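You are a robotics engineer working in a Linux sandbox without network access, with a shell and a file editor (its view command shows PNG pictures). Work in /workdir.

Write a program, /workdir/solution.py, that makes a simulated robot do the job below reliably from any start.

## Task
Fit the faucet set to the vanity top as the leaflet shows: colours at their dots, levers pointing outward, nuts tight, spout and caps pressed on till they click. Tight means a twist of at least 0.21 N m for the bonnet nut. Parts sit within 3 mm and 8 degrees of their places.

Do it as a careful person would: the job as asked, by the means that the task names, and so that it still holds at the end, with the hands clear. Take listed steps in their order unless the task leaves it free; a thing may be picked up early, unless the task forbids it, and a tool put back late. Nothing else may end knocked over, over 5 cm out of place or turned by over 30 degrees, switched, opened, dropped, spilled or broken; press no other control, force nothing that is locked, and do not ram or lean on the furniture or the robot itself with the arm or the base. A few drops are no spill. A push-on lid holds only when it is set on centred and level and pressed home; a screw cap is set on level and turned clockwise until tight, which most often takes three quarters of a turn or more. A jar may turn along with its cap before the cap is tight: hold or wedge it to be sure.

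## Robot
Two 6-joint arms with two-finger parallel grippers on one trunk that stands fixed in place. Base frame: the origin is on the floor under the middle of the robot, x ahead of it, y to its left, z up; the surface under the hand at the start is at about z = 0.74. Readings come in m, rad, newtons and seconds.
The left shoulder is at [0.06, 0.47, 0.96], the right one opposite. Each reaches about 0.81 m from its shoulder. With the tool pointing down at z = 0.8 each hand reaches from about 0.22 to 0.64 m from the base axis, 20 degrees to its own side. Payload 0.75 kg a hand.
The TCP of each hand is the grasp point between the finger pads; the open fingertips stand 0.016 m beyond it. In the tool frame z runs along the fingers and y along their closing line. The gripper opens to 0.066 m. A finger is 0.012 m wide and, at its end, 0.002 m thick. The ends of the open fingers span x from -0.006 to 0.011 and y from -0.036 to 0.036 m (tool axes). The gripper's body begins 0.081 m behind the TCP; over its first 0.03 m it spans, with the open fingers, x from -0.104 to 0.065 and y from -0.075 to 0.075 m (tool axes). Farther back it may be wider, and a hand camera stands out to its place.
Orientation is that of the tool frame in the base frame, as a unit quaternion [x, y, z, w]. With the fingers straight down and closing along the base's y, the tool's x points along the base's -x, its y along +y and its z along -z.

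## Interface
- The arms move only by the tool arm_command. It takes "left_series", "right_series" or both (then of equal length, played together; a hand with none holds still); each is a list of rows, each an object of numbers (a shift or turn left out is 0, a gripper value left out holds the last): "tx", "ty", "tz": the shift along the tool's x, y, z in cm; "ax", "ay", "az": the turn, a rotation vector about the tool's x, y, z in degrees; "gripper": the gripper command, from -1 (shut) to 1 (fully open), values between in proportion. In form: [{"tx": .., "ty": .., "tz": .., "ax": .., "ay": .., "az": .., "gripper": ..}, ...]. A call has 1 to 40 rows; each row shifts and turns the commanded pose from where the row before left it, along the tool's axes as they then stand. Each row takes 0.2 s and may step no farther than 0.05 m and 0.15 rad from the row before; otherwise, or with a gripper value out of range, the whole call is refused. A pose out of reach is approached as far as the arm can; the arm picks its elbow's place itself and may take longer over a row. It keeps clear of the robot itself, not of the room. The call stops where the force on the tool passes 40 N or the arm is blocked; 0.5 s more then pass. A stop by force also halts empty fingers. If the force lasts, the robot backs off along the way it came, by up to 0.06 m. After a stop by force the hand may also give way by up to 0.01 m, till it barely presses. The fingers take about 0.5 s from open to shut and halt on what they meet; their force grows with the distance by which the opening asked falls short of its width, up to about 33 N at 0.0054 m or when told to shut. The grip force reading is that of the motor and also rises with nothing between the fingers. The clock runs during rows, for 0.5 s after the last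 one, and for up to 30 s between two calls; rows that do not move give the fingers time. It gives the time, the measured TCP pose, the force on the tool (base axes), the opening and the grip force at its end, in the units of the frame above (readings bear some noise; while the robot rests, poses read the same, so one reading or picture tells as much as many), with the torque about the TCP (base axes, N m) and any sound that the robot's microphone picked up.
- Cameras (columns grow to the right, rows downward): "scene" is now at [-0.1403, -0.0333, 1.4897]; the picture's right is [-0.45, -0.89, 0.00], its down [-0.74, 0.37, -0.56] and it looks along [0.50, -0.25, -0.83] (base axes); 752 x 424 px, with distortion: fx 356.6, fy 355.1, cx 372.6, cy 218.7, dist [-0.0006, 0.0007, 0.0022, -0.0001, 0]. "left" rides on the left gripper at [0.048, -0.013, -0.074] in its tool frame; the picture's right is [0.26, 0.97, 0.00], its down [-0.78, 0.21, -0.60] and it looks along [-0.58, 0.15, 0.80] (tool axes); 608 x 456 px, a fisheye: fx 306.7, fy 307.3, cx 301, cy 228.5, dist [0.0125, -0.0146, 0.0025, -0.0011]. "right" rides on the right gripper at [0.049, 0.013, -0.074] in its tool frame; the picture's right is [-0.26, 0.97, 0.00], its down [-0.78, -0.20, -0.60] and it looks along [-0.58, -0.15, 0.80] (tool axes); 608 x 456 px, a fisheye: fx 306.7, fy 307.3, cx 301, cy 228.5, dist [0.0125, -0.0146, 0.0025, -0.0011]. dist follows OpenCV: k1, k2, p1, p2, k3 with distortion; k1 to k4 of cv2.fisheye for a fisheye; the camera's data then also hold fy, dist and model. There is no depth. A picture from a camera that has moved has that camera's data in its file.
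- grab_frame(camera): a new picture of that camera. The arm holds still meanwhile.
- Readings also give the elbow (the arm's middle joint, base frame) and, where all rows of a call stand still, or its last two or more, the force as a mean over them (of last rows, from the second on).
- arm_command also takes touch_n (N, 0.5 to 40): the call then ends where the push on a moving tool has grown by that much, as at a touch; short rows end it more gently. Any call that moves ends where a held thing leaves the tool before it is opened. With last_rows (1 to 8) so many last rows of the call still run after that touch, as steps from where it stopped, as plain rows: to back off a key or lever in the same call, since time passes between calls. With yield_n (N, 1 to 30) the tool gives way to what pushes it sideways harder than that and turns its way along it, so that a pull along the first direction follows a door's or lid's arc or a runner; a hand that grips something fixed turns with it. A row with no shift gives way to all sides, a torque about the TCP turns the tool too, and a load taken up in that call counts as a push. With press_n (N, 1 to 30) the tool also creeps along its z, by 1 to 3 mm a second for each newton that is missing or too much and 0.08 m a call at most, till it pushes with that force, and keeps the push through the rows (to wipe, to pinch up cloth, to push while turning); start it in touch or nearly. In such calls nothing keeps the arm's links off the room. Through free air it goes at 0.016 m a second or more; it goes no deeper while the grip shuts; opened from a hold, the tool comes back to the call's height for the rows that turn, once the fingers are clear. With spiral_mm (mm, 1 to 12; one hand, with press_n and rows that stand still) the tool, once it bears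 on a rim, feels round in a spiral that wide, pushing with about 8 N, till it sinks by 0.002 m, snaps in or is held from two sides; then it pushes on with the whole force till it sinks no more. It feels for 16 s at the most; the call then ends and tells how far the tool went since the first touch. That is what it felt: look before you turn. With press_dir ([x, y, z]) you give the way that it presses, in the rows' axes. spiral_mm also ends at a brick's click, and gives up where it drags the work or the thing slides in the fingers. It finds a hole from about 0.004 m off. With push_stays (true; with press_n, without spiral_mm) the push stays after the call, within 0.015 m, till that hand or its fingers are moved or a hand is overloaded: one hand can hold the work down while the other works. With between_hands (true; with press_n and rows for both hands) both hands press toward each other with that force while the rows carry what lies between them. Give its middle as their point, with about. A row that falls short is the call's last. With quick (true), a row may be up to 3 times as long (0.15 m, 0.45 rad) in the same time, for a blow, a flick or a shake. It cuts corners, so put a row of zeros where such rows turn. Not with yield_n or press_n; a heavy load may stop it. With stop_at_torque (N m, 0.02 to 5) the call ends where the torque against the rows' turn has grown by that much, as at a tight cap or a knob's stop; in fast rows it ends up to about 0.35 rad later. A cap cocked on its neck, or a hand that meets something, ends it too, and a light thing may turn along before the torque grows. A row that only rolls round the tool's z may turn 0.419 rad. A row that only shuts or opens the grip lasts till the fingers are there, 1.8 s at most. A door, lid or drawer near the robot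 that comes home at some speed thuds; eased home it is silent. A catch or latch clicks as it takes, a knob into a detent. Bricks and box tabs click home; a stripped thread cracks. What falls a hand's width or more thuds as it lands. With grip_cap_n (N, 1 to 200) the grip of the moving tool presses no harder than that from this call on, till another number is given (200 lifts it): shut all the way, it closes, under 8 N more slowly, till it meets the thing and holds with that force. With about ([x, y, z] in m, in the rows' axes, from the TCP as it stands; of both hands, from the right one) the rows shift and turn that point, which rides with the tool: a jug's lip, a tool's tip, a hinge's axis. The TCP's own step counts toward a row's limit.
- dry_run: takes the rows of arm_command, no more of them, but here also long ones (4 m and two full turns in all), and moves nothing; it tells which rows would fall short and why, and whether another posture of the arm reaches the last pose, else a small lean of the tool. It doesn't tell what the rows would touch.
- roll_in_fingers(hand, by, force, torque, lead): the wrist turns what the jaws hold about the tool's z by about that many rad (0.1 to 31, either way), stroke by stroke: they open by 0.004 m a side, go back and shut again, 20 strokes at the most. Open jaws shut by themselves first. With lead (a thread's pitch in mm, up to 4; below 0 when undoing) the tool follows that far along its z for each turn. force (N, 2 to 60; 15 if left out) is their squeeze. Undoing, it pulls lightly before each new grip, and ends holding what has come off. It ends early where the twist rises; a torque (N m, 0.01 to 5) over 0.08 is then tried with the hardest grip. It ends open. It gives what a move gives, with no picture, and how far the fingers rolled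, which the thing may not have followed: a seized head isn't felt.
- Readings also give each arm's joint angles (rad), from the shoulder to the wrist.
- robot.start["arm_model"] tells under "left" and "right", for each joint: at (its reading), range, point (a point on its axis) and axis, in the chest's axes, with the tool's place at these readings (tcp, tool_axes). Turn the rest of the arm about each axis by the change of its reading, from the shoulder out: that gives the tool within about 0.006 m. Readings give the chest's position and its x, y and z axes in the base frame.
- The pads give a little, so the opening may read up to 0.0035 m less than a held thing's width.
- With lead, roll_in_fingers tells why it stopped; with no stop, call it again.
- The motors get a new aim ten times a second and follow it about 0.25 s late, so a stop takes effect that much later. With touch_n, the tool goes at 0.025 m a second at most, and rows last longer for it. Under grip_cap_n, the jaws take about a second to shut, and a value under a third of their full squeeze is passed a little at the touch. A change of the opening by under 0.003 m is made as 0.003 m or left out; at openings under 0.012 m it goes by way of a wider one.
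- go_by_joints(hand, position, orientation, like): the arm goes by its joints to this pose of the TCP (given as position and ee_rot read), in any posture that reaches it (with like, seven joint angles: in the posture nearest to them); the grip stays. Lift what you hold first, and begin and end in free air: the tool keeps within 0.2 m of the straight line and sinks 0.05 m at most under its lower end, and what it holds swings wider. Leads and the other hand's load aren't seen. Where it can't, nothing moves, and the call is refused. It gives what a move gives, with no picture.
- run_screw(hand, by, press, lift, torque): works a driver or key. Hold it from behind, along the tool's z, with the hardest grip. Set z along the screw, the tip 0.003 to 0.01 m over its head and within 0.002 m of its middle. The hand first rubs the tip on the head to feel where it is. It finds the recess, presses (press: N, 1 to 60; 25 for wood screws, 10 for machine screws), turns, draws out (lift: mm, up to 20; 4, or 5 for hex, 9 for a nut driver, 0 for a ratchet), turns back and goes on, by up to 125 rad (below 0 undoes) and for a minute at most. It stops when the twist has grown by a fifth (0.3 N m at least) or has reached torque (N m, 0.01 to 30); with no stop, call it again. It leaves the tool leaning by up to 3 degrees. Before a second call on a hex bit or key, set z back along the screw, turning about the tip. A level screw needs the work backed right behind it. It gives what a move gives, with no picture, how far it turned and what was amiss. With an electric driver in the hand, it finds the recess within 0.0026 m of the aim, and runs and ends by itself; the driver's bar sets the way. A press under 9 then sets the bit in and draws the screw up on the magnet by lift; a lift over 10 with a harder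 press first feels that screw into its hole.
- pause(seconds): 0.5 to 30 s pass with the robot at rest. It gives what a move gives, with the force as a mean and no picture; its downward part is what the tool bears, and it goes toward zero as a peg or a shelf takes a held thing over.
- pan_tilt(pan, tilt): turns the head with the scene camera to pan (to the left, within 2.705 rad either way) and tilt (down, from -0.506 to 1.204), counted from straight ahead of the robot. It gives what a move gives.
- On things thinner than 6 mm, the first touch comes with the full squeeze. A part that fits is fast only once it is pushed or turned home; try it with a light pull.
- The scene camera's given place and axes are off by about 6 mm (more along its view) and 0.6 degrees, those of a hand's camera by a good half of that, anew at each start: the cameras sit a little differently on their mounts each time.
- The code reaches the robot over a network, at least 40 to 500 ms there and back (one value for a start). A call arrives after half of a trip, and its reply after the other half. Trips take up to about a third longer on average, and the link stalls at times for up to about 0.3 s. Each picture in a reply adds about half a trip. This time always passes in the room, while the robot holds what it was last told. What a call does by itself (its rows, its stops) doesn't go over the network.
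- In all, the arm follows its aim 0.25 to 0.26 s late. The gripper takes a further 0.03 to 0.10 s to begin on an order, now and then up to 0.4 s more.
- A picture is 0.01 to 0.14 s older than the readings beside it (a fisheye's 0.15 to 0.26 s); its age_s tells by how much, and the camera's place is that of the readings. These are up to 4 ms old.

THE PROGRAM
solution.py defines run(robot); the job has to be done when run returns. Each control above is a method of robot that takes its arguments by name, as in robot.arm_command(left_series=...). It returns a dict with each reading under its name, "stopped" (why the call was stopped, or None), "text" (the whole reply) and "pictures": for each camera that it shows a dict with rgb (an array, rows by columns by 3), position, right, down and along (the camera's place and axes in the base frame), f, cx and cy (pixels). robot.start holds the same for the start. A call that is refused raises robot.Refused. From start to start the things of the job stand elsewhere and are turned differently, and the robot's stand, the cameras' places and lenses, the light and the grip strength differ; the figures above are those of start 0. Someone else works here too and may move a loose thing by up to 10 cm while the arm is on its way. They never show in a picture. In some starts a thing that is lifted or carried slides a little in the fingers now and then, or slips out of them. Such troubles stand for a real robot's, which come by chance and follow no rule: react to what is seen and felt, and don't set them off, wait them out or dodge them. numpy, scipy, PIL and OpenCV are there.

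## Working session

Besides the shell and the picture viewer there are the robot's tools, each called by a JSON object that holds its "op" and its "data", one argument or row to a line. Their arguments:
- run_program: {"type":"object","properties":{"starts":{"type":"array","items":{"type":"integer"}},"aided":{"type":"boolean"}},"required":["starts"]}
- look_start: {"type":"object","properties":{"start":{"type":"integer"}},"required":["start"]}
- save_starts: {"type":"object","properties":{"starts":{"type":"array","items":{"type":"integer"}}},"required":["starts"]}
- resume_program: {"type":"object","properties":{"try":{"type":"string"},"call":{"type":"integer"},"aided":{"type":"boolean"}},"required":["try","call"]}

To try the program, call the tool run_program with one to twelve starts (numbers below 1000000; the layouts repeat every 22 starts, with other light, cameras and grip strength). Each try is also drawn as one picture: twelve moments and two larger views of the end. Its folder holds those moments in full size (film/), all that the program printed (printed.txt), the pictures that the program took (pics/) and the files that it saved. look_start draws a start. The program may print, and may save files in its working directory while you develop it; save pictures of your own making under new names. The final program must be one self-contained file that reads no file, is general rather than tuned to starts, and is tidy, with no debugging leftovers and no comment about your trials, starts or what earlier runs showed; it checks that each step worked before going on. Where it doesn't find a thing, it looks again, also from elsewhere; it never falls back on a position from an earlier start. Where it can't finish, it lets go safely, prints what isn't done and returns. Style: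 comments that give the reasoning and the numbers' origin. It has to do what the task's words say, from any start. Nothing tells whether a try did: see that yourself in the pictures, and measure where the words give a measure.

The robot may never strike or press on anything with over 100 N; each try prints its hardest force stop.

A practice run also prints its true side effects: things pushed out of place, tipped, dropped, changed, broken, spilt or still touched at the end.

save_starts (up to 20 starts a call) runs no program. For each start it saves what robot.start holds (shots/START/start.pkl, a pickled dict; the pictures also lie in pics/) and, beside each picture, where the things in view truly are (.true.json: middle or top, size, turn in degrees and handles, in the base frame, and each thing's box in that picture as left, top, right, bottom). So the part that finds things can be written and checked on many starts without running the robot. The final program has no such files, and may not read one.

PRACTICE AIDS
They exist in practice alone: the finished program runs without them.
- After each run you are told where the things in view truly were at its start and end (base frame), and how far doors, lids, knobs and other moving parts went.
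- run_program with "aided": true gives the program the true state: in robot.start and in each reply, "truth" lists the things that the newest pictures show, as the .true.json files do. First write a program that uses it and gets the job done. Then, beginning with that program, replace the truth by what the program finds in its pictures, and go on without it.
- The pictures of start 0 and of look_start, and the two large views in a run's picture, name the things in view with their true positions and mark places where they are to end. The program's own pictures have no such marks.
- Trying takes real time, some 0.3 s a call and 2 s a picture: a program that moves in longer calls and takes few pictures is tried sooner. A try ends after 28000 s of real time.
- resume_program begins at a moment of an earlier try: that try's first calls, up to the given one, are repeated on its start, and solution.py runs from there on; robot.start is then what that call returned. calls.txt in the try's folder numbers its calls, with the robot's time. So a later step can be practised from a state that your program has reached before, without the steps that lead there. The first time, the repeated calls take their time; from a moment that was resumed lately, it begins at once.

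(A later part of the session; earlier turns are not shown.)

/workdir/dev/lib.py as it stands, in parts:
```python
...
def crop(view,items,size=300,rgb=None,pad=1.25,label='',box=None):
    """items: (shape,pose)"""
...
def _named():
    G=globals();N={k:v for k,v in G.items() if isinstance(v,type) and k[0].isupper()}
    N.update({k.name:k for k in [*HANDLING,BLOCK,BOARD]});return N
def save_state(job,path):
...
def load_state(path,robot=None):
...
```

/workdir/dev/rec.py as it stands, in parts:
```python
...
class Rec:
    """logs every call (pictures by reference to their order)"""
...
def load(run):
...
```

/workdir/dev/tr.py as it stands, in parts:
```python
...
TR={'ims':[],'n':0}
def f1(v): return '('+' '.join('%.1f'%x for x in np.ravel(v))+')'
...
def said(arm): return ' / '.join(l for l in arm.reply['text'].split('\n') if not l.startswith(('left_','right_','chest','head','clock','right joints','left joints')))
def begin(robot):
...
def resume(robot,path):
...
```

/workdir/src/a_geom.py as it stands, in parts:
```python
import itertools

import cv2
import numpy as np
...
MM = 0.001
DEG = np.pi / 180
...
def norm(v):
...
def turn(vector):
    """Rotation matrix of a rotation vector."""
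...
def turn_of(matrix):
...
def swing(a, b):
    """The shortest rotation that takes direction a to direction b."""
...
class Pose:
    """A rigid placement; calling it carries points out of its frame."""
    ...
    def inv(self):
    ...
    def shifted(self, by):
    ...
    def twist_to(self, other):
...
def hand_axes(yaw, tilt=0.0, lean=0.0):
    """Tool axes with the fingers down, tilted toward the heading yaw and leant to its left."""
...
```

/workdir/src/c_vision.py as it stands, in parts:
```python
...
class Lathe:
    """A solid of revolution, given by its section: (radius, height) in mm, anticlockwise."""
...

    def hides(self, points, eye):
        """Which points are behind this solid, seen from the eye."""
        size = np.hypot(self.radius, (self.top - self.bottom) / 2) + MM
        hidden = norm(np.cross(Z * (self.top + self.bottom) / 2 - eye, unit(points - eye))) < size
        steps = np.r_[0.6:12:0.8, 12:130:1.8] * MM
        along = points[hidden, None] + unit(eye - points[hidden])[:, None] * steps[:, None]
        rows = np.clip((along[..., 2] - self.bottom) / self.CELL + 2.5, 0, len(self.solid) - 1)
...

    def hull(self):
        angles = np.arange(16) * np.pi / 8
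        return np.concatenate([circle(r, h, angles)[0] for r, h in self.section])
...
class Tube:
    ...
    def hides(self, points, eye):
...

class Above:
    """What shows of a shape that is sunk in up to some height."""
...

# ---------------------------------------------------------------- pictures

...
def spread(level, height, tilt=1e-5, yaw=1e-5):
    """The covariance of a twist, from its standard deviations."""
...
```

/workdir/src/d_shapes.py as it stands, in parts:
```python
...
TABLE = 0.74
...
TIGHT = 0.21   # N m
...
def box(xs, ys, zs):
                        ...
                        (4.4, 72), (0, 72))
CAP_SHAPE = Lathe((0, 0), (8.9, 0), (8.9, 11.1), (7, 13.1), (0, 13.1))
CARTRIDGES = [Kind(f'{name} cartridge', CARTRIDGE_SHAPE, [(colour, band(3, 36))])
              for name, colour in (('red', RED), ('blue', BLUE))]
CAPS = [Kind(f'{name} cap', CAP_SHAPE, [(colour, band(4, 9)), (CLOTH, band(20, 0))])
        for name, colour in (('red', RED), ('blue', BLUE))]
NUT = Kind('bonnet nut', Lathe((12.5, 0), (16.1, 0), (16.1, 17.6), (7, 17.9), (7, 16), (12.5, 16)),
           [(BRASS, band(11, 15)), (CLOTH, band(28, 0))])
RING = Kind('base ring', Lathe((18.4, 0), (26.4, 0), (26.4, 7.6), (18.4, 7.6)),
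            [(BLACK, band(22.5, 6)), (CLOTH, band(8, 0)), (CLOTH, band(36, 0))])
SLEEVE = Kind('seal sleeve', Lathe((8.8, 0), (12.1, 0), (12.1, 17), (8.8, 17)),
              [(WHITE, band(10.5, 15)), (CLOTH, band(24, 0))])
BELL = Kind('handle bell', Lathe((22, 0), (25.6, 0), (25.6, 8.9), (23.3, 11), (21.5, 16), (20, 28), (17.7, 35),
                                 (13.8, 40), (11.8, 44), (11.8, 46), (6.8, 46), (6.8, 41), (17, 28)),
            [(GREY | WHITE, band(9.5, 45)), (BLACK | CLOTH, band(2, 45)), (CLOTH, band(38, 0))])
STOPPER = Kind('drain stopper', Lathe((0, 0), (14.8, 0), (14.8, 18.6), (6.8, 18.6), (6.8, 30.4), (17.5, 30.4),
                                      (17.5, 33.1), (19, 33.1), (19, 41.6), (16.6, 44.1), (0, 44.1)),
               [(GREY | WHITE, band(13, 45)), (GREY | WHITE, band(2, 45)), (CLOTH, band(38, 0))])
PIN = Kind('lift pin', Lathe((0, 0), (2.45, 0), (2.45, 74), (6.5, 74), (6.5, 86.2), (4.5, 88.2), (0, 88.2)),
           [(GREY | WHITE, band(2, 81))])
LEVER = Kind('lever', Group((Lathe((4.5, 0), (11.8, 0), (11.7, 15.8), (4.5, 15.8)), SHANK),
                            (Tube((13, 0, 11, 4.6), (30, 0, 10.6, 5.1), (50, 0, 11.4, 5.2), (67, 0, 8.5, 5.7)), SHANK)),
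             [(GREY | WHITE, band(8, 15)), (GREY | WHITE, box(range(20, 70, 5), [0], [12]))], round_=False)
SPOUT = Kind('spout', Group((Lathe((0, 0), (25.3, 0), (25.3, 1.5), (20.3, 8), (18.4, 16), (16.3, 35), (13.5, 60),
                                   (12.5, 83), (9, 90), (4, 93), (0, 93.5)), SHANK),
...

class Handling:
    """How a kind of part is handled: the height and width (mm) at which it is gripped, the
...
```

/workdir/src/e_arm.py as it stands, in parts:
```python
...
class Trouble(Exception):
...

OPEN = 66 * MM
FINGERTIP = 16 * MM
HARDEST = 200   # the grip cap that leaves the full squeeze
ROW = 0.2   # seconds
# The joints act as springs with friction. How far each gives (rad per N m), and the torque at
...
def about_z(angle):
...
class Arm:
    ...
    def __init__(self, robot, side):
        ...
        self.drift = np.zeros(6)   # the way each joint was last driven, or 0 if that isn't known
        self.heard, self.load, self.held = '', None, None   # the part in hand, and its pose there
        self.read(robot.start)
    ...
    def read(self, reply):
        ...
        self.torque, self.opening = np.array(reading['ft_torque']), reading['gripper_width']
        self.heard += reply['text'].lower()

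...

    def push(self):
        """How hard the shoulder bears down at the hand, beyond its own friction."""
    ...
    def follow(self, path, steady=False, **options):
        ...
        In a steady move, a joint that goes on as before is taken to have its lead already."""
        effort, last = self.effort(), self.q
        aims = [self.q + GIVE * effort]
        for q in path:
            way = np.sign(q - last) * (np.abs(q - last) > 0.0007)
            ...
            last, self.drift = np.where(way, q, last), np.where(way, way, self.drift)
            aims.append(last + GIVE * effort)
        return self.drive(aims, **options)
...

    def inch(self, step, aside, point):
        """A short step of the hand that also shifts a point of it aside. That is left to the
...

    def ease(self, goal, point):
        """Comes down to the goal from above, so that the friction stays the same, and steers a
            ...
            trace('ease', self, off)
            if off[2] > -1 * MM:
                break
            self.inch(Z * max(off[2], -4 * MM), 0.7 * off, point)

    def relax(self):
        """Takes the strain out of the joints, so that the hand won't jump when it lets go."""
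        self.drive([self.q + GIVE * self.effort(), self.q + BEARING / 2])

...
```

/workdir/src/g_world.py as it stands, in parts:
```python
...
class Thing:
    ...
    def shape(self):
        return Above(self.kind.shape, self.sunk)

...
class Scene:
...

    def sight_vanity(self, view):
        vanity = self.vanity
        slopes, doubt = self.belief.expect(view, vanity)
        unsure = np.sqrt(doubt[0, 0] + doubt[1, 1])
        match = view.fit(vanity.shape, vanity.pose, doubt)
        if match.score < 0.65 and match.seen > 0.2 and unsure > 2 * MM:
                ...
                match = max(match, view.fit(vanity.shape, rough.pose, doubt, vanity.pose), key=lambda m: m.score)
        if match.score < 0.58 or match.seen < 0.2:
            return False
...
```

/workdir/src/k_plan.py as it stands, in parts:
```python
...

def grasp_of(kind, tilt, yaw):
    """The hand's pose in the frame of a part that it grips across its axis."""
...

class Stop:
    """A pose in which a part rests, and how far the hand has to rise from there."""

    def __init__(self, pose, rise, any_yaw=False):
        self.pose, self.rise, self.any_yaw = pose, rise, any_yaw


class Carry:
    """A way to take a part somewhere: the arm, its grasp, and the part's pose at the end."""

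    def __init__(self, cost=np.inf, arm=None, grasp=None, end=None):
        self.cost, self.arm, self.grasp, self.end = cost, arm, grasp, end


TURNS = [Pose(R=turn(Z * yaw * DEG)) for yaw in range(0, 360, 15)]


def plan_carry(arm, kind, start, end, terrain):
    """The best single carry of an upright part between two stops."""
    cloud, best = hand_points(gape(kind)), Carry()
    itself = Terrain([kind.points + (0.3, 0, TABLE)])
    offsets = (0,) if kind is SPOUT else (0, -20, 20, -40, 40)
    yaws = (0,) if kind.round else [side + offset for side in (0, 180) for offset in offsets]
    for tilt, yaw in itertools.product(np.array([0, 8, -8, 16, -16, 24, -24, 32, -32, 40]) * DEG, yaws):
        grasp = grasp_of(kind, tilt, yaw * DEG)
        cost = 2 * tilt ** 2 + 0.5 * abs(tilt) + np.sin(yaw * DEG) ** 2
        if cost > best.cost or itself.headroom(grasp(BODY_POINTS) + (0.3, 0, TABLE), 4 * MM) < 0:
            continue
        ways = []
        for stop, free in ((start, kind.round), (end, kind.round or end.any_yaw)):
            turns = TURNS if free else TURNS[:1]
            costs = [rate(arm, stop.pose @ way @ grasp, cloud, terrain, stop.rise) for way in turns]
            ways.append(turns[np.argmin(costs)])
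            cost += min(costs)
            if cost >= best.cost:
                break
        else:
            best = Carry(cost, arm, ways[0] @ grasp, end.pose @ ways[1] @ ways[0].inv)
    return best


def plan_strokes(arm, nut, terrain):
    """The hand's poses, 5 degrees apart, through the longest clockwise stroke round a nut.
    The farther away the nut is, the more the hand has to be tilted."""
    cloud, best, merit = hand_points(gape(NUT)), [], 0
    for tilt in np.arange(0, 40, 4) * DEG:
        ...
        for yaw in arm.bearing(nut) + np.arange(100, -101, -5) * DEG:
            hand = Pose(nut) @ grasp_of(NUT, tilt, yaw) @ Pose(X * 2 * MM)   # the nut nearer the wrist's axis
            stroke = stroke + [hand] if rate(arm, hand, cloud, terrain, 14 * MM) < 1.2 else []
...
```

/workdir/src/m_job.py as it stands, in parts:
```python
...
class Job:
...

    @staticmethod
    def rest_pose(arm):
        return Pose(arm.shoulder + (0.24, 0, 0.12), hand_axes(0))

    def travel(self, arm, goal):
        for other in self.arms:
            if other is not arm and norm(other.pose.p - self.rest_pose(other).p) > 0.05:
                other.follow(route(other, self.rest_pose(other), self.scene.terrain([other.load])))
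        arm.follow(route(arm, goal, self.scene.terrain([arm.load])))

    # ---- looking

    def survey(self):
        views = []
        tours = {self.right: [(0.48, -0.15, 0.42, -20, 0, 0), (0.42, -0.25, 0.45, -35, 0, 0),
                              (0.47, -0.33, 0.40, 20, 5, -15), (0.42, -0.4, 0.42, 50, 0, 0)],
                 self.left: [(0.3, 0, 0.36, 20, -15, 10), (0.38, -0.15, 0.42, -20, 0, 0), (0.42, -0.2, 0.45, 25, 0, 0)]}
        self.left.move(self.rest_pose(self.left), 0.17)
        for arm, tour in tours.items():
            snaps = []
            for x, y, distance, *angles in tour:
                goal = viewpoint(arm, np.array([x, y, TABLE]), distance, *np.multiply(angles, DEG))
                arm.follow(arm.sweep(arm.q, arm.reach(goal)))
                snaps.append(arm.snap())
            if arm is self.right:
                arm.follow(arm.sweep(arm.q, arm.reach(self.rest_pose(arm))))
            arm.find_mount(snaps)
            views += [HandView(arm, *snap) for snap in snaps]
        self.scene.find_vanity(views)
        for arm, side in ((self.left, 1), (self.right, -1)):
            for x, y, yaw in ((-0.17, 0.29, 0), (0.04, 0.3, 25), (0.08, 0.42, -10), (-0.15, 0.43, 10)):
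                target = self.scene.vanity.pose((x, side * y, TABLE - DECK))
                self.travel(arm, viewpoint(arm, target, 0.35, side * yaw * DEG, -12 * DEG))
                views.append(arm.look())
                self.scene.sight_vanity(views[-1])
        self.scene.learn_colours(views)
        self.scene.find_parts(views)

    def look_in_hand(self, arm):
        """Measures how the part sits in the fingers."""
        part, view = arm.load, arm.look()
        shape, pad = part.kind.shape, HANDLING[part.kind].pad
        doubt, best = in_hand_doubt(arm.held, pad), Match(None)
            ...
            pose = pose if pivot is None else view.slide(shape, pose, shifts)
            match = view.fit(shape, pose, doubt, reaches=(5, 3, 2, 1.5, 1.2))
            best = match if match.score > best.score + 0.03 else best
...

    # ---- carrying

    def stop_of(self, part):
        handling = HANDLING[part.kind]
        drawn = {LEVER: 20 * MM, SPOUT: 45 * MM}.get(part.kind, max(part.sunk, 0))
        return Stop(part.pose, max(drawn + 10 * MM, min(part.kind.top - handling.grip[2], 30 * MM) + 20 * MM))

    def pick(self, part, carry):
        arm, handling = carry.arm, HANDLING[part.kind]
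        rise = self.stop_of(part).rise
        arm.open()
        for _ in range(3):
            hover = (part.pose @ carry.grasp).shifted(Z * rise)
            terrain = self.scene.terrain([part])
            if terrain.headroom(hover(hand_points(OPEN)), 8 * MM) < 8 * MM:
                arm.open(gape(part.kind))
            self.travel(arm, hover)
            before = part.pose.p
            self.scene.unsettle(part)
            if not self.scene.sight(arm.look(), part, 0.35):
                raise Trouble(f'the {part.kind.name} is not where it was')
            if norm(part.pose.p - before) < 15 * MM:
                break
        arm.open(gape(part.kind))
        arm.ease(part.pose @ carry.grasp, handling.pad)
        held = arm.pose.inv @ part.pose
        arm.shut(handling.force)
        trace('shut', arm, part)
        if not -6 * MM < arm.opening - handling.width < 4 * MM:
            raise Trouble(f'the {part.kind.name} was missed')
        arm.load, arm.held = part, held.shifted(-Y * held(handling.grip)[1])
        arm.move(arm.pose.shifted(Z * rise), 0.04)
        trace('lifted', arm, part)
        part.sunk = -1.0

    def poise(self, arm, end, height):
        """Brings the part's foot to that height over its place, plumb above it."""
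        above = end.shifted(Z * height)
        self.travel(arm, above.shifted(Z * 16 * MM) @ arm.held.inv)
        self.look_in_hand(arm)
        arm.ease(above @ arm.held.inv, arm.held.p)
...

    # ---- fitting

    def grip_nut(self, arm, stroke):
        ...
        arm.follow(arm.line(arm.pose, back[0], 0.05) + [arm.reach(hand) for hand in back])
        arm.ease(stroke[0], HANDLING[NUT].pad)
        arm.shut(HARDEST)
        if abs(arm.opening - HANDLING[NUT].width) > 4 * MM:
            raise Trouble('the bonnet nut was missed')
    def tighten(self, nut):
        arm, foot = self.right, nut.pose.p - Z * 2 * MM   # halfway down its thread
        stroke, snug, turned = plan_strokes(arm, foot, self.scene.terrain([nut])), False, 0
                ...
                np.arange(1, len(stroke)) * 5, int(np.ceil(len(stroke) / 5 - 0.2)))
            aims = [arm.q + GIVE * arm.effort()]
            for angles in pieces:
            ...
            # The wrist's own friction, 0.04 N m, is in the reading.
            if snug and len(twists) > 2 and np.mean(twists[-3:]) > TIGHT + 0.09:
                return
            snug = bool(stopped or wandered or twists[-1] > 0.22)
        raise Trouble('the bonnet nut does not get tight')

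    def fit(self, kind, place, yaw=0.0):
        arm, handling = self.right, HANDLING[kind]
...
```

```bash
cd /workdir; python3 - <<'E'
p='src/e_arm.py';s=open(p).read()
s=s.replace('''    def push(self):''','''    def aim(self):
        """Where the motors aim. Against an obstacle they stiffen to over twice their free rate."""
        effort = self.effort()
        free = np.clip(effort, *1.7 * FRICTION)
        return self.q + GIVE * (free + 0.4 * (effort - free))

    def push(self):''')
s=s.replace('''        effort, last = self.effort(), self.q
        aims = [self.q + GIVE * effort]
''','''        effort, last, aims = np.clip(self.effort(), *1.7 * FRICTION), self.q, [self.aim()]
        kept = (aims[0] - last - GIVE * effort) * steady
''').replace("aims.append(last + GIVE * effort)","aims.append(last + GIVE * effort + kept)")
s=s.replace("self.drive([self.q + GIVE * self.effort(), self.q + BEARING / 2])","self.drive([self.aim(), self.q + BEARING / 2])")
a=s.index("    def inch(");b=s.index("    def ease(")
s=s[:a]+'''    def veer(self, aside, point):
        """The turn of the joints that shifts a point of the tool aside. That is left to the
        wrist, which has far less friction than shoulder and elbow."""
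        slopes = self.chain.jacobian(self.q, point)[:2] * [0, 0, 0, 1, 1, 0]
        return np.linalg.solve(slopes.T @ slopes + 0.003 * np.eye(6), slopes.T @ aside[:2])

    def inch(self, step, aside, point):
        path = self.line(self.pose, self.pose.shifted(step), 0.015)
        self.follow(path + self.veer(aside, point), steady=True)

    def bear(self, more, aside, point):
        """Adds so many newtons to a plumb push at a point of the tool. Aiming lower instead
        would tip the hand, as the wrist would go on while the shoulder is held up."""
        aim, levers = self.aim(), self.chain.jacobian(self.q, point)[2]
        self.drive([aim, aim - 0.6 * GIVE * levers * more + self.veer(aside, point)], rest=1)

'''+s[b:]
open(p,'w').write(s)
p='src/m_job.py';s=open(p).read()
s=s.replace("[arm.q + GIVE * arm.effort()]","[arm.aim()]")
open(p,'w').write(s)
E
cat > solution.py <<'E'
exec(open('/workdir/dev/lib.py').read());exec(open('/workdir/dev/tr.py').read())
def run(robot):
    robot,st=begin(robot)
    try:
        job=resume(robot,'/workdir/runs/017_start12/down_322.pkl');a=job.right;V=job.scene.vanity;TR['go']=1
        end=Pose(V.pose(VALVES[1]+Z*.0694),swing((a.pose@a.held).axis,Z)@(a.pose@a.held).R)
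        a.shut(200);job.look_in_hand(a)
        def say(): print(f1((a.pose(a.held.p)-end.p)*1000)+'%.0f'%a.push(),said(a),end=' ')
        for dx,dy in ((3,0),(2,0),(1,0),(0,0),(-1,0),(-2,0),(-3,0),(-4,0),(-1,1),(-1,2),(-1,-1),(-1,-2),(-1,0)):
            e=end.shifted([dx*MM,dy*MM,0]);a.move(e.shifted(Z*.022)@a.held.inv);a.ease(e.shifted(Z*.012)@a.held.inv,a.held.p)
            for i in range(9):
                off=e.p-a.pose(a.held.p);a.inch(-Z*.002,.7*off*(off[2]<-.0105),a.held.p);say()
                if a.push()>3: break
            print()
        ref=a.pose(a.held.p)
        for i in range(12):
            a.bear(3,.7*(ref-a.pose(a.held.p)),a.held.p);say();print(f1(a.force),a.effort()[[1,2,4]])
            if a.push()>25 or 'heard' in a.reply['text']: break
        job.look_in_hand(a)
    except Exception: traceback.print_exc(file=sys.stdout)
E
```

```text
(no output)
```

{"op": "resume_program", "data": {
  "try": "017_start12",
  "call": 405
}}

```text
start 12: the program ran to its end; ended at 863 s after 122 calls; force stops 0; side effects: fs blue is still touched; picture: runs/020_start12/film.png
truly, at the start (base frame, m): red-banded cartridge middle [0.565, -0.164, 0.782], turned -81.0 degrees; handle bell middle [0.446, 0.003, 0.763], turned -108.0 degrees; faucet lever middle [0.477, -0.632, 0.766], turned -86.0 degrees; blue-banded cartridge middle [0.547, -0.045, 0.782], turned -81.0 degrees; handle bell middle [0.38, -0.724, 0.763], turned -94.0 degrees; faucet lever middle [0.557, -0.627, 0.766], turned -86.0 degrees; base ring middle [0.372, -0.09, 0.744], turned -59.0 degrees; base ring middle [0.259, -0.59, 0.744], turned -69.0 degrees; base ring middle [0.33, 0.017, 0.744], turned -67.0 degrees; seal sleeve middle [0.255, -0.048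, 0.749], turned -120.0 degrees; lift pin middle [0.556, -0.105, 0.79], turned -81.0 degrees; drain stopper middle [0.425, -0.826, 0.762], turned -75.0 degrees; bonnet nut middle [0.46, -0.103, 0.749], turned -67.0 degrees; red index cap middle [0.249, -0.686, 0.747], turned -78.0 degrees; bonnet nut middle [0.36, -0.633, 0.749], turned -100.0 degrees; blue index cap middle [0.392, 0.117, 0.747], turned -88.0 degrees
truly, at the end (base frame, m): red-banded cartridge middle [0.478, -0.248, 0.867], turned 132.0 degrees; handle bell middle [0.446, 0.003, 0.763], turned -108.0 degrees; faucet lever middle [0.478, -0.481, 0.887], turned -90.0 degrees; handle bell middle [0.479, -0.452, 0.856], turned -48.0 degrees; faucet lever middle [0.557, -0.627, 0.765], turned -86.0 degrees; base ring middle [0.372, -0.09, 0.744], turned -59.0 degrees; base ring middle [0.479, -0.452, 0.829], turned 18.0 degrees; base ring middle [0.33, 0.017, 0.744], turned -67.0 degrees; seal sleeve middle [0.255, -0.048, 0.749], turned -120.0 degrees; lift pin middle [0.556, -0.105, 0.79], turned -81.0 degrees; drain stopper middle [0.425, -0.826, 0.762], turned -75.0 degrees; bonnet nut middle [0.46, -0.103, 0.749], turned -67.0 degrees; blue index cap middle [0.478, -0.452, 0.902], turned -148.0 degrees; faucet spout middle [0.525, -0.729, 0.829], turned -86.0 degrees; peg board middle [0.519, -0.669, 0.766], turned -86.0 degrees; leaflet middle [0.766, -0.414, 0.873], turned -92.0 degrees
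```

```bash
cd /workdir; cat runs/020*/out.txt
```

```text
2   hand 0.87/0.56 (4.6 0.2 10.3) d (0.1 0.1 -0.2) rot (-0.1 0.1 0.1) w17.0
6   ease (0.9 0.5 0.2)1 (3.7 0.6 9.3)2  (4.5 0.7 9.4)3  
(-0.4 0.2 -1.1)0 (1.1 0.2 9.7)1  (1.6 0.3 8.0)2  (2.0 0.3 7.7)6  
(-0.8 -0.1 -1.4)0 (0.7 0.2 7.9)1  (1.3 0.1 7.7)1  (1.4 0.1 7.4)4  
(-0.5 -0.2 -0.1)0 (0.1 -0.0 9.9)0  (0.4 -0.5 8.8)1  (-0.3 -0.7 7.6)0  (0.4 -0.6 6.7)3  (0.6 -0.5 6.5)6  
(0.3 -0.9 -0.7)0 (-1.1 -0.6 8.4)0  (-0.7 -0.5 6.9)1  (-0.2 -0.2 5.3)1  (-0.3 -0.1 3.0)1  (-0.3 -0.2 2.5)1  (0.2 0.0 2.3)4  
(0.9 1.3 -0.5)1 (-1.9 1.5 9.8)1  (-1.7 1.4 8.3)1  (-0.6 1.0 7.1)1  (-0.8 1.0 4.4)1  (-0.7 0.3 2.6)1  (-0.4 0.4 2.3)2  (0.2 0.3 2.0)6  
(0.5 -0.3 0.3)0 (-3.7 -1.0 9.8)0  (-2.7 -1.0 9.0)1  (-1.9 -0.8 8.1)1  (-1.3 -0.3 7.4)1  (-0.8 0.2 4.6)0  (-0.7 0.2 2.5)0  (-0.6 0.3 2.3)1  (-0.1 0.2 2.1)3  
(0.2 -1.2 -0.1)0 (-2.8 -0.3 9.8)1  (-2.8 -0.3 8.2)1  (-1.9 -0.1 7.2)2  (-1.4 0.1 5.4)1  (-1.3 0.2 3.3)-0  (-1.2 0.3 2.4)1  (-0.9 0.2 2.2)4  
(0.2 -0.4 0.7)0 (-1.2 1.9 9.5)1  (-0.2 2.3 8.2)0  (0.4 1.7 7.5)2  (0.7 1.3 7.1)7  
(0.7 -0.7 -0.4)1 (-0.9 2.6 8.9)-0  (-0.3 2.7 8.0)2  (-0.0 2.0 7.7)3  (0.4 1.7 7.2)8  
(-0.2 -0.7 0.3)0 (-1.1 -1.6 10.8)1  (-0.1 -0.1 9.6)1  (-0.1 -0.5 7.5)1  (0.1 -0.6 6.8)4  
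(0.7 0.6 -0.6)1 (-1.1 -1.8 8.0)0  (-0.3 -1.5 7.9)1  (0.0 -1.3 7.6)3  
(-1.3 -0.1 -0.5)0 (-2.3 -0.0 9.6)1  (-1.2 0.0 8.3)1  (-0.8 -0.1 6.3)1  (-0.8 0.3 3.8)0  (-0.4 0.5 2.5)1  (0.4 0.4 2.1)6  
(0.6 0.2 1.7)8  (-7.5 0.6 11.3) [4.34 1.42 0.17]
(0.5 0.2 1.7)10  (-5.2 -0.7 14.6) [ 5.06  2.61 -0.06]
(-0.2 0.1 0.9)11 heard: snap (-7.2 -1.1 15.5) [5.57 2.46 0.23]
122   hand 0.85/0.56 (4.4 0.1 10.6) d (-0.3 -0.1 0.3) rot (-0.4 1.1 0.3) w17.0
```

```bash
cd /workdir; python3 - <<'E'
p='src/c_vision.py';s=open(p).read()
a=s.index("class Above:");b=s.index("# ---------------------------------------------------------------- pictures")
s=s[:a]+'''class Exposed:
    """What shows of a shape that is sunk in up to some height and stands among other solids,
    which are given with their poses in its frame."""

    def __init__(self, shape, height, solids=()):
        self.shape, self.height, self.solids = shape, height, solids

    def outline(self, eye, spacing):
        points, tangents = self.shape.outline(eye, spacing)
        shown = points[:, 2] > self.height
        for solid, pose in self.solids:
            shown[shown] = ~solid.hides(pose.inv(points[shown]), pose.inv(eye))
        return points[shown], tangents[shown]


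'''+s[b:]
s=s.replace('''    def hull(self):
        return np.concatenate([shape.hull() + offset''','''    def hides(self, points, eye):
        return np.any([solid.hides(points - place, eye - place)
                       for solid, place in self.members if hasattr(solid, 'hides')], 0)

    def hull(self):
        return np.concatenate([shape.hull() + offset''')
open(p,'w').write(s)

p='src/d_shapes.py';s=open(p).read()
s=s.replace("CAP_SHAPE = Lathe((0, 0), (8.9, 0), (8.9, 11.1), (7, 13.1), (0, 13.1))","CAP_SHAPE = Lathe((0, 0), (9, 0), (9, 11.3), (7.1, 13.3), (0, 13.3))")
s=s.replace("(19, 41.6), (16.6, 44.1), (0, 44.1)","(19, 42.4), (16.6, 44.9), (0, 44.9)")
a=s.index("class Handling")
s=s[:a]+'''class Grip:
    """How a part is gripped: at what height and width (mm), with what squeeze (N), how far
    beyond the TCP (mm), and at which tilts of the hand (degrees)."""

    def __init__(self, height, width, force, depth, aside=0.0, tilts=(0, 8, -8, 16, -16, 24, -24, 32, -32, 40, 48)):
        self.point, self.width, self.force = np.array([aside, 0, height]) * MM, width * MM, force
        self.pad, self.tilts = np.array([4, 0, depth]) * MM, np.array(tilts) * DEG
        self.gape = min(self.width + 16 * MM, OPEN)

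    def grasp(self, tilt, yaw):
        """The hand's pose in the frame of the part."""
        R = hand_axes(yaw, tilt)
        return Pose(self.point - R @ self.pad, R)


OPEN = 66 * MM
HARDEST = 200   # the grip cap that leaves the full squeeze
# Ring and sleeve are rubber and have to stay round. The spout hangs from its neck.
GRIPS = {**dict.fromkeys(CARTRIDGES, Grip(39, 13, HARDEST, 10)), NUT: Grip(10, 32.2, HARDEST, 9),
         RING: Grip(4.5, 52.8, 3, 13), SLEEVE: Grip(11, 24.2, 6, 12), BELL: Grip(22, 42.5, 20, 10),
         LEVER: Grip(9, 23.6, HARDEST, 11), **dict.fromkeys(CAPS, Grip(8, 18, HARDEST, 12)),
         STOPPER: Grip(38, 38, 25, 12), PIN: Grip(80, 13, HARDEST, 9), SPOUT: Grip(109, 27, HARDEST, 2, aside=8.3)}
ROD_GRIP = Grip(40, 4.9, HARDEST, 7, tilts=(56, 62, 68))   # leaves the pin's knob free for the other hand


class Fit:
    """Heights (mm) of a part's foot over its place: when it is home, when it is only set on,
    when the close fit begins, and when it is clear of all that stands there."""

    def __init__(self, *heights):
        self.home, self.rest, self.gate, self.clear = np.array(heights) * MM


FITS = {**dict.fromkeys(CARTRIDGES, Fit(6, 6, 28, 28)), NUT: Fit(19, 24, 35, 79), RING: Fit(0, 0, 3, 79),
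        SLEEVE: Fit(4.5, 4.5, 44, 44), BELL: Fit(8, 8, 10, 79), LEVER: Fit(54, 54, 79, 79),
        **dict.fromkeys(CAPS, Fit(70.3, 71.5, 79, 79)), STOPPER: Fit(-27.5, -27.5, 0, 0), PIN: Fit(0, 0, 30, 30),
        SPOUT: Fit(6, 7.5, 44, 44)}
'''
open(p,'w').write(s)

p='src/e_arm.py';s=open(p).read()
s=s.replace("OPEN = 66 * MM\nFINGERTIP = 16 * MM\nHARDEST = 200   # the grip cap that leaves the full squeeze\n","")
s=s.replace("self.heard, self.load, self.held = '', None, None   # the part in hand, and its pose there","self.load = self.held = self.grip = None   # the part in hand, its pose there, and the grip on it\n        self.heard = ''")
s=s.replace("self.heard += reply['text'].lower()","self.heard += ' '.join(re.findall('heard:.*', reply['text']))")
s=s.replace("""            if off[2] > -1 * MM:
                break
""","""            if off[2] > -1 * MM or self.push() > 7:
                break
""")
open(p,'w').write(s)
p='src/a_geom.py';s=open(p).read()
s=s.replace("import itertools\n","import itertools\nimport re\n")
open(p,'w').write(s)

p='src/g_world.py';s=open(p).read()
s=s.replace("Above(self.kind.shape, self.sunk)","Exposed(self.kind.shape, self.sunk)")
s=s.replace('''    def sight_vanity(self, view):
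        vanity = self.vanity
''','''    def exposed(self, thing):
        """The thing's shape, less what the vanity's fittings hide of it."""
        others = [other for other in [self.vanity] + [part for part in self.parts if part.fitted] if other is not thing]
        return Exposed(thing.kind.shape, thing.sunk, [(other.kind.shape, thing.pose.inv @ other.pose) for other in others])

    def sight_vanity(self, view):
        vanity, shape = self.vanity, self.exposed(self.vanity)
''').replace("view.fit(vanity.shape,","view.fit(shape,").replace("        if match.score < 0.58 or","        trace('vanity', view, vanity, match)\n        if match.score < 0.55 or")
open(p,'w').write(s)

p='src/k_plan.py';s=open(p).read()
a=s.index("def grasp_of");b=s.index("def plan_strokes")
s=s[:a]+'''class Stop:
    """A pose in which a part rests, and how far it has to rise from there to be clear."""

    def __init__(self, pose, clear=0.0):
        self.pose, self.clear = pose, clear


class Carry:
    """A way to take a part to a stop: the arm, its grip and grasp, and the part's pose at the end."""

    def __init__(self, cost=np.inf, arm=None, grip=None, grasp=None, stop=None, end=None):
        self.cost, self.arm, self.grip, self.grasp, self.stop, self.end = cost, arm, grip, grasp, stop, end


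TURNS = [Pose(R=turn(Z * yaw * DEG)) for yaw in range(0, 360, 15)]


def best_turn(arm, kind, grip, grasp, stop, terrain):
    """The cost of the grasp at the stop and, as a round part may be turned at will, the best turn."""
    cloud, turns = hand_points(grip.gape), TURNS if kind.round else TURNS[:1]
    costs = [rate(arm, stop.pose @ way @ grasp, cloud, terrain, max(stop.clear, 15 * MM) + 22 * MM) for way in turns]
    return min(costs), turns[np.argmin(costs)]


def plan_carry(arm, kind, grip, start, stop, terrain):
    """The best single carry of a part between two stops."""
    best, itself = Carry(), Terrain([kind.points + (0.3, 0, TABLE)])
    yaws = (0, -15, 15, -30, 30, 180, 165, 195, 150, 210) if kind is LEVER else (0,)
    for tilt, yaw in itertools.product(grip.tilts, np.multiply(yaws, DEG)):
        grasp = grip.grasp(tilt, yaw)
        cost = 2 * tilt ** 2 + 0.5 * abs(tilt) + np.sin(yaw) ** 2
        if cost > best.cost or itself.headroom(grasp(BODY_POINTS) + (0.3, 0, TABLE), 4 * MM) < 0:
            continue
        taking, first = best_turn(arm, kind, grip, grasp, start, terrain)
        if cost + taking < best.cost:
            setting, last = best_turn(arm, kind, grip, grasp, stop, terrain)
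            if cost + taking + setting < best.cost:
                best = Carry(cost + taking + setting, arm, grip, first @ grasp, stop, stop.pose @ last @ first.inv)
    return best


def plan_onward(arm, stop, terrain):
    """The carry of what the hand holds already, as it holds it."""
    cost, way = best_turn(arm, arm.load.kind, arm.grip, arm.held.inv, stop, terrain)
    return Carry(cost, arm, arm.grip, arm.held.inv, stop, stop.pose @ way)


'''+s[b:]
s=s.replace("hand_points(gape(NUT))","hand_points(GRIPS[NUT].gape)").replace("grasp_of(NUT, tilt, yaw)","GRIPS[NUT].grasp(tilt, yaw)")
open(p,'w').write(s)

p='src/m_job.py';s=open(p).read()
s=s.replace("if other is not arm and norm","if other is not arm and other.load is None and norm").replace("self.scene.terrain([other.load])","self.scene.terrain()")
s=s.replace("part.kind.shape, HANDLING[part.kind].pad","part.kind.shape, arm.grip.pad")
a=s.index("    # ---- carrying");b=s.index("    # ---- fitting")
s=s[:a]+'''    # ---- carrying

    def spots(self, kind, arm, terrain):
        """Free level places on the table and the vanity's rim that suit this arm and the right one."""
        table = box(range(-200, 41, 30), [side * y for side in (1, -1) for y in range(270, 481, 30)], [-85])
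        rim = np.r_[box(range(-190, -50, 30), (-150, 150), [0]), box([-199], range(-120, 121, 30), [0])]
        poses = [Pose(point, turn(Z * self.right.bearing(point))) for point in self.scene.vanity.pose(np.r_[table, rim])]
        free = [pose for pose in poses if terrain.height(pose(kind.points), 16 * MM).max() < pose.p[2] + MM
                and terrain.height(pose(1.3 * kind.points)).min() > pose.p[2] - MM]
        free.sort(key=lambda pose: sum((norm(pose.p - a.shoulder) - 0.45) ** 2 for a in (arm, self.right)))
        return [Stop(pose) for pose in free[:12:2]]

    def plan(self, part, goal):
        """The next carry on the best way to the goal, which only the right arm reaches."""
        kind, terrain, grip = part.kind, self.scene.terrain([part]), GRIPS[part.kind]
        start = Stop(part.pose, {LEVER: 20 * MM, SPOUT: 40 * MM}.get(kind, max(part.sunk, 0)))   # the pegs' heights
        best = plan_carry(self.right, kind, grip, start, goal, terrain)
        arm, total = min(self.arms, key=lambda arm: norm(arm.shoulder - part.pose.p)), best.cost
        # The pin doesn't stand, so it changes hands in the air.
        stops = [] if kind is SPOUT or self.left.load else [MEETING] if kind is PIN else self.spots(kind, arm, terrain)
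        for stop in stops:
            if total > 2:
                first = plan_carry(arm, kind, ROD_GRIP if stop is MEETING else grip, start, stop, terrain)
                if first.cost + 1.5 < total:
                    cost = first.cost + 1.5 + plan_carry(self.right, kind, grip, Stop(first.end), goal, terrain).cost
                    best, total = (first, cost) if cost < total else (best, total)
        trace('plan', part, best, total)
        if total == np.inf:
            raise Trouble(f'no way was found to carry the {kind.name}')
        return best

    def pick(self, part, carry):
        arm, grip = carry.arm, carry.grip
        above = Z * (min(part.kind.top - grip.point[2], 30 * MM) + 25 * MM)
        hover = part.pose.shifted(above) @ carry.grasp
        roomy = self.scene.terrain([part]).headroom(hover(hand_points(OPEN)), 8 * MM) > 8 * MM
        arm.open(OPEN if roomy else grip.gape)
        self.travel(arm, hover)
        before = part.pose.p
        self.scene.unsettle(part)
        if not self.scene.sight(arm.look(), part, 0.35) or norm(part.pose.p - before) > 12 * MM:
            raise Trouble(f'the {part.kind.name} is not where it was')
        arm.open(grip.gape)
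        arm.ease(part.pose @ carry.grasp, grip.pad)
        held = arm.pose.inv @ part.pose
        if norm(held(grip.point) - grip.pad) > 4 * MM:
            raise Trouble(f'the fingers did not get down beside the {part.kind.name}')
        arm.shut(grip.force)
        trace('shut', arm, grip)
        if not -4 * MM < arm.opening - grip.width < 3 * MM:
            raise Trouble(f'the {part.kind.name} was missed')
        if self.left.load is part:
            self.release(self.left)
            self.left.move(self.left.pose @ Pose(-Z * 50 * MM))
        arm.load, arm.grip, arm.held = part, grip, held.shifted(-Y * held(grip.point)[1])
        arm.move(arm.pose.shifted(Z * 35 * MM), 0.04)
        part.sunk = -1.0

    def poise(self, carry):
        """Brings the part's foot plumb over its place, just clear of it."""
        arm, above = carry.arm, carry.end.shifted(Z * (carry.stop.clear + 4 * MM))
        self.travel(arm, above.shifted(Z * 16 * MM) @ arm.held.inv)
        self.look_in_hand(arm)
        arm.ease(above @ arm.held.inv, arm.held.p)

    @staticmethod
    def lower(arm, place, gate, free):
        """Lets the part down in short steps until it bears, which is when the push exceeds the free
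        one. It is steered till it is in its gate. Gives its foot's height over its place."""
        for _ in range(40):
            off = place - arm.pose(arm.held.p)
            height = -off[2]
            trace('lower', arm, off)
            if arm.push() > free + 2.2 or height < -4 * MM:
                break
            step = np.clip(0.6 * min(height, abs(height - gate)), 2.5 * MM, 6 * MM)
            arm.inch(-Z * step, 0.7 * off * (height > gate - 4 * MM), arm.held.p)
        return height

    @staticmethod
    def release(arm):
        arm.load.pose, arm.load = arm.pose @ arm.held, None
        arm.relax()
        arm.open(arm.grip.gape)

    def fetch(self, part, goal):
        """Brings the part over its goal in the right hand, setting it down on the way if need be."""
        for _ in range(4):
            carry = self.plan(part, goal)
            self.pick(part, carry)
            self.poise(carry)
            arm = carry.arm
            if carry.stop is goal:
                return carry
            if carry.stop is MEETING:
                part.pose = arm.pose @ arm.held
            else:
                self.lower(arm, carry.end.p, 5 * MM, arm.push())
                self.release(arm)
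                part.pose = Pose([*part.pose.p[:2], carry.end.p[2]], carry.end.R)
                self.withdraw(arm, part)
        raise Trouble(f'the {part.kind.name} could not be brought over')

    @staticmethod
    def withdraw(arm, part):
        arm.follow(ascent(arm, arm.pose, part.pose(part.kind.points)[:, 2].max() + 35 * MM)[1:])

'''+s[b:]
s=s.replace("HANDLING[NUT].pad","GRIPS[NUT].pad").replace("HANDLING[NUT].width","GRIPS[NUT].width").replace("gape(NUT)","GRIPS[NUT].gape")
s=s.replace("nut.pose.p - Z * 2 * MM   # halfway","nut.pose.p + Z * 2 * MM   # halfway")
s=s.replace('''            if snug and len(twists) > 2 and np.mean(twists[-3:]) > TIGHT + 0.09:
                return
''','''            if snug and np.convolve(twists, np.ones(3) / 3).max() > TIGHT + 0.1:
                return
''')
a=s.index("    def fit(");b=s.index("STEPS = ")
s=s[:a]+'''    @staticmethod
    def wiggle(arm, place, radius, push):
        """Rubs the part round its place with a light push, until it sinks."""
        start, inward = arm.pose(arm.held.p), arm.bearing(place) + np.pi
        for angle in np.arange(6) * np.pi / 3:
            off = place + about_z(inward + angle)[:, 0] * radius - arm.pose(arm.held.p)
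            arm.bear(np.clip(push - arm.push(), -2, 2), off, arm.held.p)
            trace('wiggle', arm, place - arm.pose(arm.held.p))
            if arm.pose(arm.held.p)[2] < start[2] - 2 * MM:
                break

    def set_on(self, carry):
        arm, place, fit = carry.arm, carry.end.p, FITS[carry.arm.load.kind]
        for attempt in range(3):
            if attempt:
                self.poise(carry)   # it may have slid in the fingers
            free = arm.push()
            for radius in (0, 1.2 * MM, 2 * MM, 3 * MM):
                if radius:
                    self.wiggle(arm, place, radius, free + 3)
                if self.lower(arm, place, fit.gate - fit.rest, free) < 2.8 * MM:
                    return
        raise Trouble(f'the {arm.load.kind.name} does not go on')

    @staticmethod
    def press(arm):
        start = arm.pose(arm.grip.pad)
        for _ in range(16):
            trace('press', arm, start - arm.pose(arm.grip.pad))
            if re.search('snap|click', arm.heard):
                return
            if arm.push() < 26:   # push fits take 24 N at the most
                arm.bear(3, 0.7 * (start - arm.pose(arm.grip.pad)), arm.grip.pad)
        raise Trouble(f'the {arm.load.kind.name} did not click')

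    def fit(self, kind, place, yaw=0.0):
        arm, fit = self.right, FITS[kind]
        home = self.scene.vanity.pose @ Pose(place + Z * fit.home, turn(Z * yaw))
        part = min((part for part in self.scene.parts if part.kind is kind and not part.fitted),
                   key=lambda part: norm(part.pose.p - home.p))
        carry = self.fetch(part, Stop(home.shifted(Z * (fit.rest - fit.home)), fit.clear - fit.rest))
        arm.heard = ''
        self.set_on(carry)
        trace('down', self, part, carry.end)
        if kind in (*CAPS, SPOUT):
            self.press(arm)
        self.release(arm)
        part.pose, part.fitted = home, True
        if kind is NUT:
            self.tighten(part)
        self.withdraw(arm, part)
        trace('done', self, part, home)


MEETING = Stop(Pose((0.33, -0.05, 0.95)))
'''+s[b:]
open(p,'w').write(s)
E
cat > dev/tr.py <<'E'
import rec,time,traceback
TR={'ims':[],'n':0,'low':[]}
def f1(v): return '('+' '.join('%.1f'%x for x in np.ravel(v))+')'
def f0(v): return '('+' '.join('%.0f'%x for x in np.ravel(v))+')'
def keep(view,items,label):
    os.makedirs('tr',exist_ok=True);TR['n']+=1
    try: cv2.imwrite('tr/%04d_%s.png'%(TR['r'].n,label.split()[0]),crop(view,items,250,label='            '+label,pad=1.6))
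    except Exception: pass
RUNS=('lower','turn','wiggle','press')
def trace(w,*a):
    n=TR['r'].n
    if w=='hunt' and not TR.get('go') or w in('sight','vanity') and not TR.get('go') or w=='ease' and a[1][2]<-.001: return
    if w=='lower': TR['low'].append((-a[1]*1000,a[0].push()));return
    if TR['low']:
        L=TR['low'];TR['low']=[]
        print('\n' if TR.get('last') in RUNS else '',n,'  lower',len(L),'free %.1f'%L[0][1],'max %.1f'%max(norm(o[:2]) for o,p in L),*[f1(o)+'%.0f'%p for o,p in L[-3:]]);TR['last']=None
    if w!=TR.get('last') and TR.get('last') in RUNS: print()
    if w in RUNS or w=='ease':
        if w!=TR.get('last'): print(n,' ',w,end=' ')
        print('%.0f:%.0f'%(norm(a[1][:2])*1000,a[0].torque[2]*100) if w=='turn' else f1(-a[1]*1000)+'%.0f'%a[0].push(),end=' ')
    elif w=='hunt': print(n,'  hunt',a[0].name,*['%.2f/%.2f%s'%(*r[:2],f0(r[2].pose.p*1000)) for r in a[1][:3]])
    elif w=='sight':
        v,t,m=a;print(n,'  sight',t.kind.name,'%.2f/%.2f'%(m.score,m.seen),f1((m.pose.p-t.pose.p)*1000));keep(v,[(t.shape,m.pose)],'see %.2f'%m.score)
    elif w=='vanity':
        v,t,m=a;print(n,'  vanity %.2f/%.2f'%(m.score,m.seen),f1(((m.pose@t.pose.inv)(v.hand.p)-v.hand.p)*1000))
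    elif w=='hand':
        v,t,m=a;h=v.arm.held;g=v.hand.inv@(m.pose or v.hand@h);c=v.arm.grip.point
        print(n,'  hand %.2f/%.2f'%(m.score,m.seen),f1(g(c)*1000),'d',f1((g(c)-h(c))*1000),'rot',f1(turn_of(g.R@h.R.T)/DEG),'w%.1f'%(v.opening*1000));keep(v,[(t.kind.shape,v.hand@g)],'hand %.2f'%m.score)
    elif w=='shut': print(n,' ',w,'%.1f of %.1f'%(a[0].opening*1000,a[1].width*1000),a[0].reply[a[0].side+'_grip_force'])
    elif w=='plan':
        p,c=a[:2];print(n,'PLAN',p.kind.name,f0(p.pose.p*1000),'cost',f1(a[2:]),'t%.0f'%time.process_time(),end=' ')
        print(*((c.arm.side,'tilt %.0f'%(np.arcsin(-c.grasp.R[2,0])/DEG),'q',f1(c.arm.chain.joints(p.pose@c.grasp)),f1(c.arm.chain.joints(c.end@c.grasp)),'to',f0(c.end.p*1000)) if c.arm else ()))
    elif w in HOOK: HOOK[w](*a)
    else: print(n,' ',w,*[f1(x) if isinstance(x,(np.ndarray,float)) else x for x in a])
    TR['last']=w
HOOK={}
def said(arm): return ' / '.join(l for l in arm.reply['text'].split('\n') if not l.startswith(('left_','right_','chest','head','clock','right joints','left joints')))
def begin(robot):
    cv2.setNumThreads(1);TR['r']=rec.Rec(robot);sys.stdout=open('out.txt','w',buffering=1);return TR['r'],int(os.getcwd().split('start')[-1].split('_')[0])
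def resume(robot,path):
    job=load_state(path,robot)
    for a in job.arms: a.read(robot.start)
    TR['go']=1
    return job
def truth_near(p,r=.06):
    return '; '.join('%s %s t%s y%s'%(t['name'].split()[-1],f0(np.array(t['centre'])*1000),t['tilt'],t['yaw']) for t in TR['r'].last.get('truth',[]) if 'centre' in t and norm(np.array(t['centre'][:2])-p[:2])<r)
E
sed -i 's/\[\*HANDLING,BLOCK,BOARD\]})/[*GRIPS,BLOCK,BOARD]});N["MEETING"]=MEETING/' dev/lib.py
cat > solution.py <<'E'
exec(open('/workdir/dev/lib.py').read());exec(open('/workdir/dev/tr.py').read())
def done(job,part,end):
    a=job.right;a.open();v=a.look();job.scene.sight_vanity(v);sh=job.scene.exposed(part);m=v.fit(sh,end,spread(.0015,.002,.05,1e-5 if part.kind.round else .1),reaches=(5,3,2,1.5,1.2));print('  done %.2f'%m.score,f1((m.pose.p-end.p)*1000),f1(end.twist_to(m.pose)[3:]/DEG),truth_near(end.p));keep(v,[(sh,m.pose)],'done')
    save_state(job,'done_%d.pkl'%TR['r'].n)
HOOK.update(down=lambda *a:0,done=done)
def run(robot):
    robot,st=begin(robot)
    try:
        job=Job(robot);job.survey();TR['go']=1;print(len(job.scene.parts),'parts',job.scene.vanity.pose.p);save_state(job,'done_%d.pkl'%robot.n)
        for step in STEPS: job.fit(*step)
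    except Exception: trace('fail');traceback.print_exc(limit=-2,file=sys.stdout)
E
cat > dev/d7.py <<'E'
exec(open('/workdir/dev/lib.py').read());exec(open('/workdir/dev/tr.py').read())
class R: n=0
TR['r']=R
for f in sys.argv[1:]:
  job=load_state(f);print(f)
  for kind,place,*yaw in STEPS:
    fit=FITS[kind];home=job.scene.vanity.pose@Pose(place+Z*fit.home,turn(Z*(yaw or [0])[0]))
    part=min((p for p in job.scene.parts if p.kind is kind and not p.fitted),key=lambda p:norm(p.pose.p-home.p));g=Stop(home.shifted(Z * (fit.rest - fit.home)), fit.clear - fit.rest)
    try:
      for i in range(3):
        c=job.plan(part,g);part.pose=c.end;part.sunk=-1
        if c.stop is g: break
    except Trouble as e: print(e)
    part.pose=home;part.fitted=True
E
python3 dev/d7.py dev/job_011_start18.pkl
```

```text
dev/job_011_start18.pkl
0 PLAN red cartridge (534 -110 746) cost (0.6) t1 right tilt 16 q (0.6 0.9 1.0 0.2 1.0 -0.8) (0.5 0.4 1.7 -0.0 0.8 -0.0) to (479 -249 831)
0 PLAN blue cartridge (506 6 746) cost (1.1) t1 right tilt 24 q (0.9 1.0 0.8 -0.2 0.9 0.5) (0.1 0.2 2.1 -0.1 0.5 0.1) to (479 -452 831)
0 PLAN bonnet nut (424 -108 740) cost (0.5) t1 right tilt -8 q (0.8 0.9 1.1 -0.2 1.2 -0.7) (0.5 0.6 1.3 -0.0 1.4 -0.0) to (479 -249 849)
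0 PLAN bonnet nut (366 -621 740) cost (0.2) t1 right tilt 0 q (-0.4 0.4 2.1 -0.0 0.6 0.9) (0.1 0.4 1.7 -0.0 1.1 0.1) to (479 -452 849)
0 PLAN base ring (277 -611 740) cost (0.3) t1 right tilt 0 q (-0.6 0.3 2.4 -0.0 0.4 1.0) (0.1 0.4 1.7 -0.0 1.0 0.1) to (479 -452 825)
0 PLAN base ring (314 -96 740) cost (0.3) t2 right tilt -8 q (1.0 0.7 1.5 -0.1 1.0 -0.5) (0.5 0.7 1.3 -0.0 1.3 -0.0) to (479 -249 825)
0 PLAN base ring (287 50 740) cost (0.3) t2 right tilt 8 q (1.2 0.9 1.1 -0.0 1.0 -0.2) (0.3 0.4 1.8 -0.0 0.8 0.0) to (479 -350 825)
0 PLAN seal sleeve (262 -32 740) cost (0.2) t2 right tilt 0 q (1.2 0.8 1.4 -0.1 1.0 0.1) (0.3 0.4 1.7 -0.0 1.1 0.0) to (479 -350 829)
0 PLAN handle bell (412 5 740) cost (0.5) t2 right tilt 8 q (1.0 1.0 0.9 -0.1 1.1 0.2) (0.5 0.5 1.6 -0.0 1.0 -0.0) to (479 -249 833)
0 PLAN handle bell (361 -728 740) cost (0.2) t2 right tilt 0 q (-0.7 0.5 1.9 -0.0 0.8 0.4) (0.1 0.4 1.7 -0.0 1.1 0.1) to (479 -452 833)
0 PLAN lever (538 -656 758) cost (0.6) t2 right tilt 0 q (-0.3 0.8 1.3 -0.0 1.1 -1.5) (0.5 0.5 1.4 -0.0 1.2 2.1) to (479 -249 879)
0 PLAN lever (610 -691 758) cost (1.5) t2 right tilt 24 q (-0.5 1.0 1.0 0.4 1.0 -1.3) (-0.1 0.2 1.9 0.4 0.9 -1.5) to (479 -452 879)
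0 PLAN red cap (253 -769 740) cost (0.2) t2 right tilt 0 q (-1.0 0.5 2.1 -0.0 0.6 0.1) (0.5 0.5 1.4 -0.0 1.3 -0.0) to (479 -249 897)
0 PLAN blue cap (382 69 740) cost (0.7) t2 right tilt 16 q (1.0 1.1 0.8 -0.0 1.0 -0.0) (0.1 0.1 1.9 -0.1 0.8 0.1) to (479 -452 896)
0 PLAN drain stopper (336 -817 740) cost (0.0) t3 right tilt 0 q (-0.9 0.6 1.7 -0.0 0.9 -0.1) (0.4 0.3 2.2 -0.0 0.7 0.1) to (360 -350 747)
0 PLAN lift pin (519 -52 746) cost (0.6) t3 right tilt 24 q (0.7 0.8 1.1 -0.0 0.8 -0.0) (0.3 0.2 1.8 -0.0 0.7 0.0) to (518 -350 825)
0 PLAN spout (554 -809 758) cost (1.5) t3 right tilt -24 q (-0.6 0.7 1.3 0.0 0.8 2.9) (0.4 0.1 2.0 -0.3 0.7 -2.6) to (479 -350 832)
```

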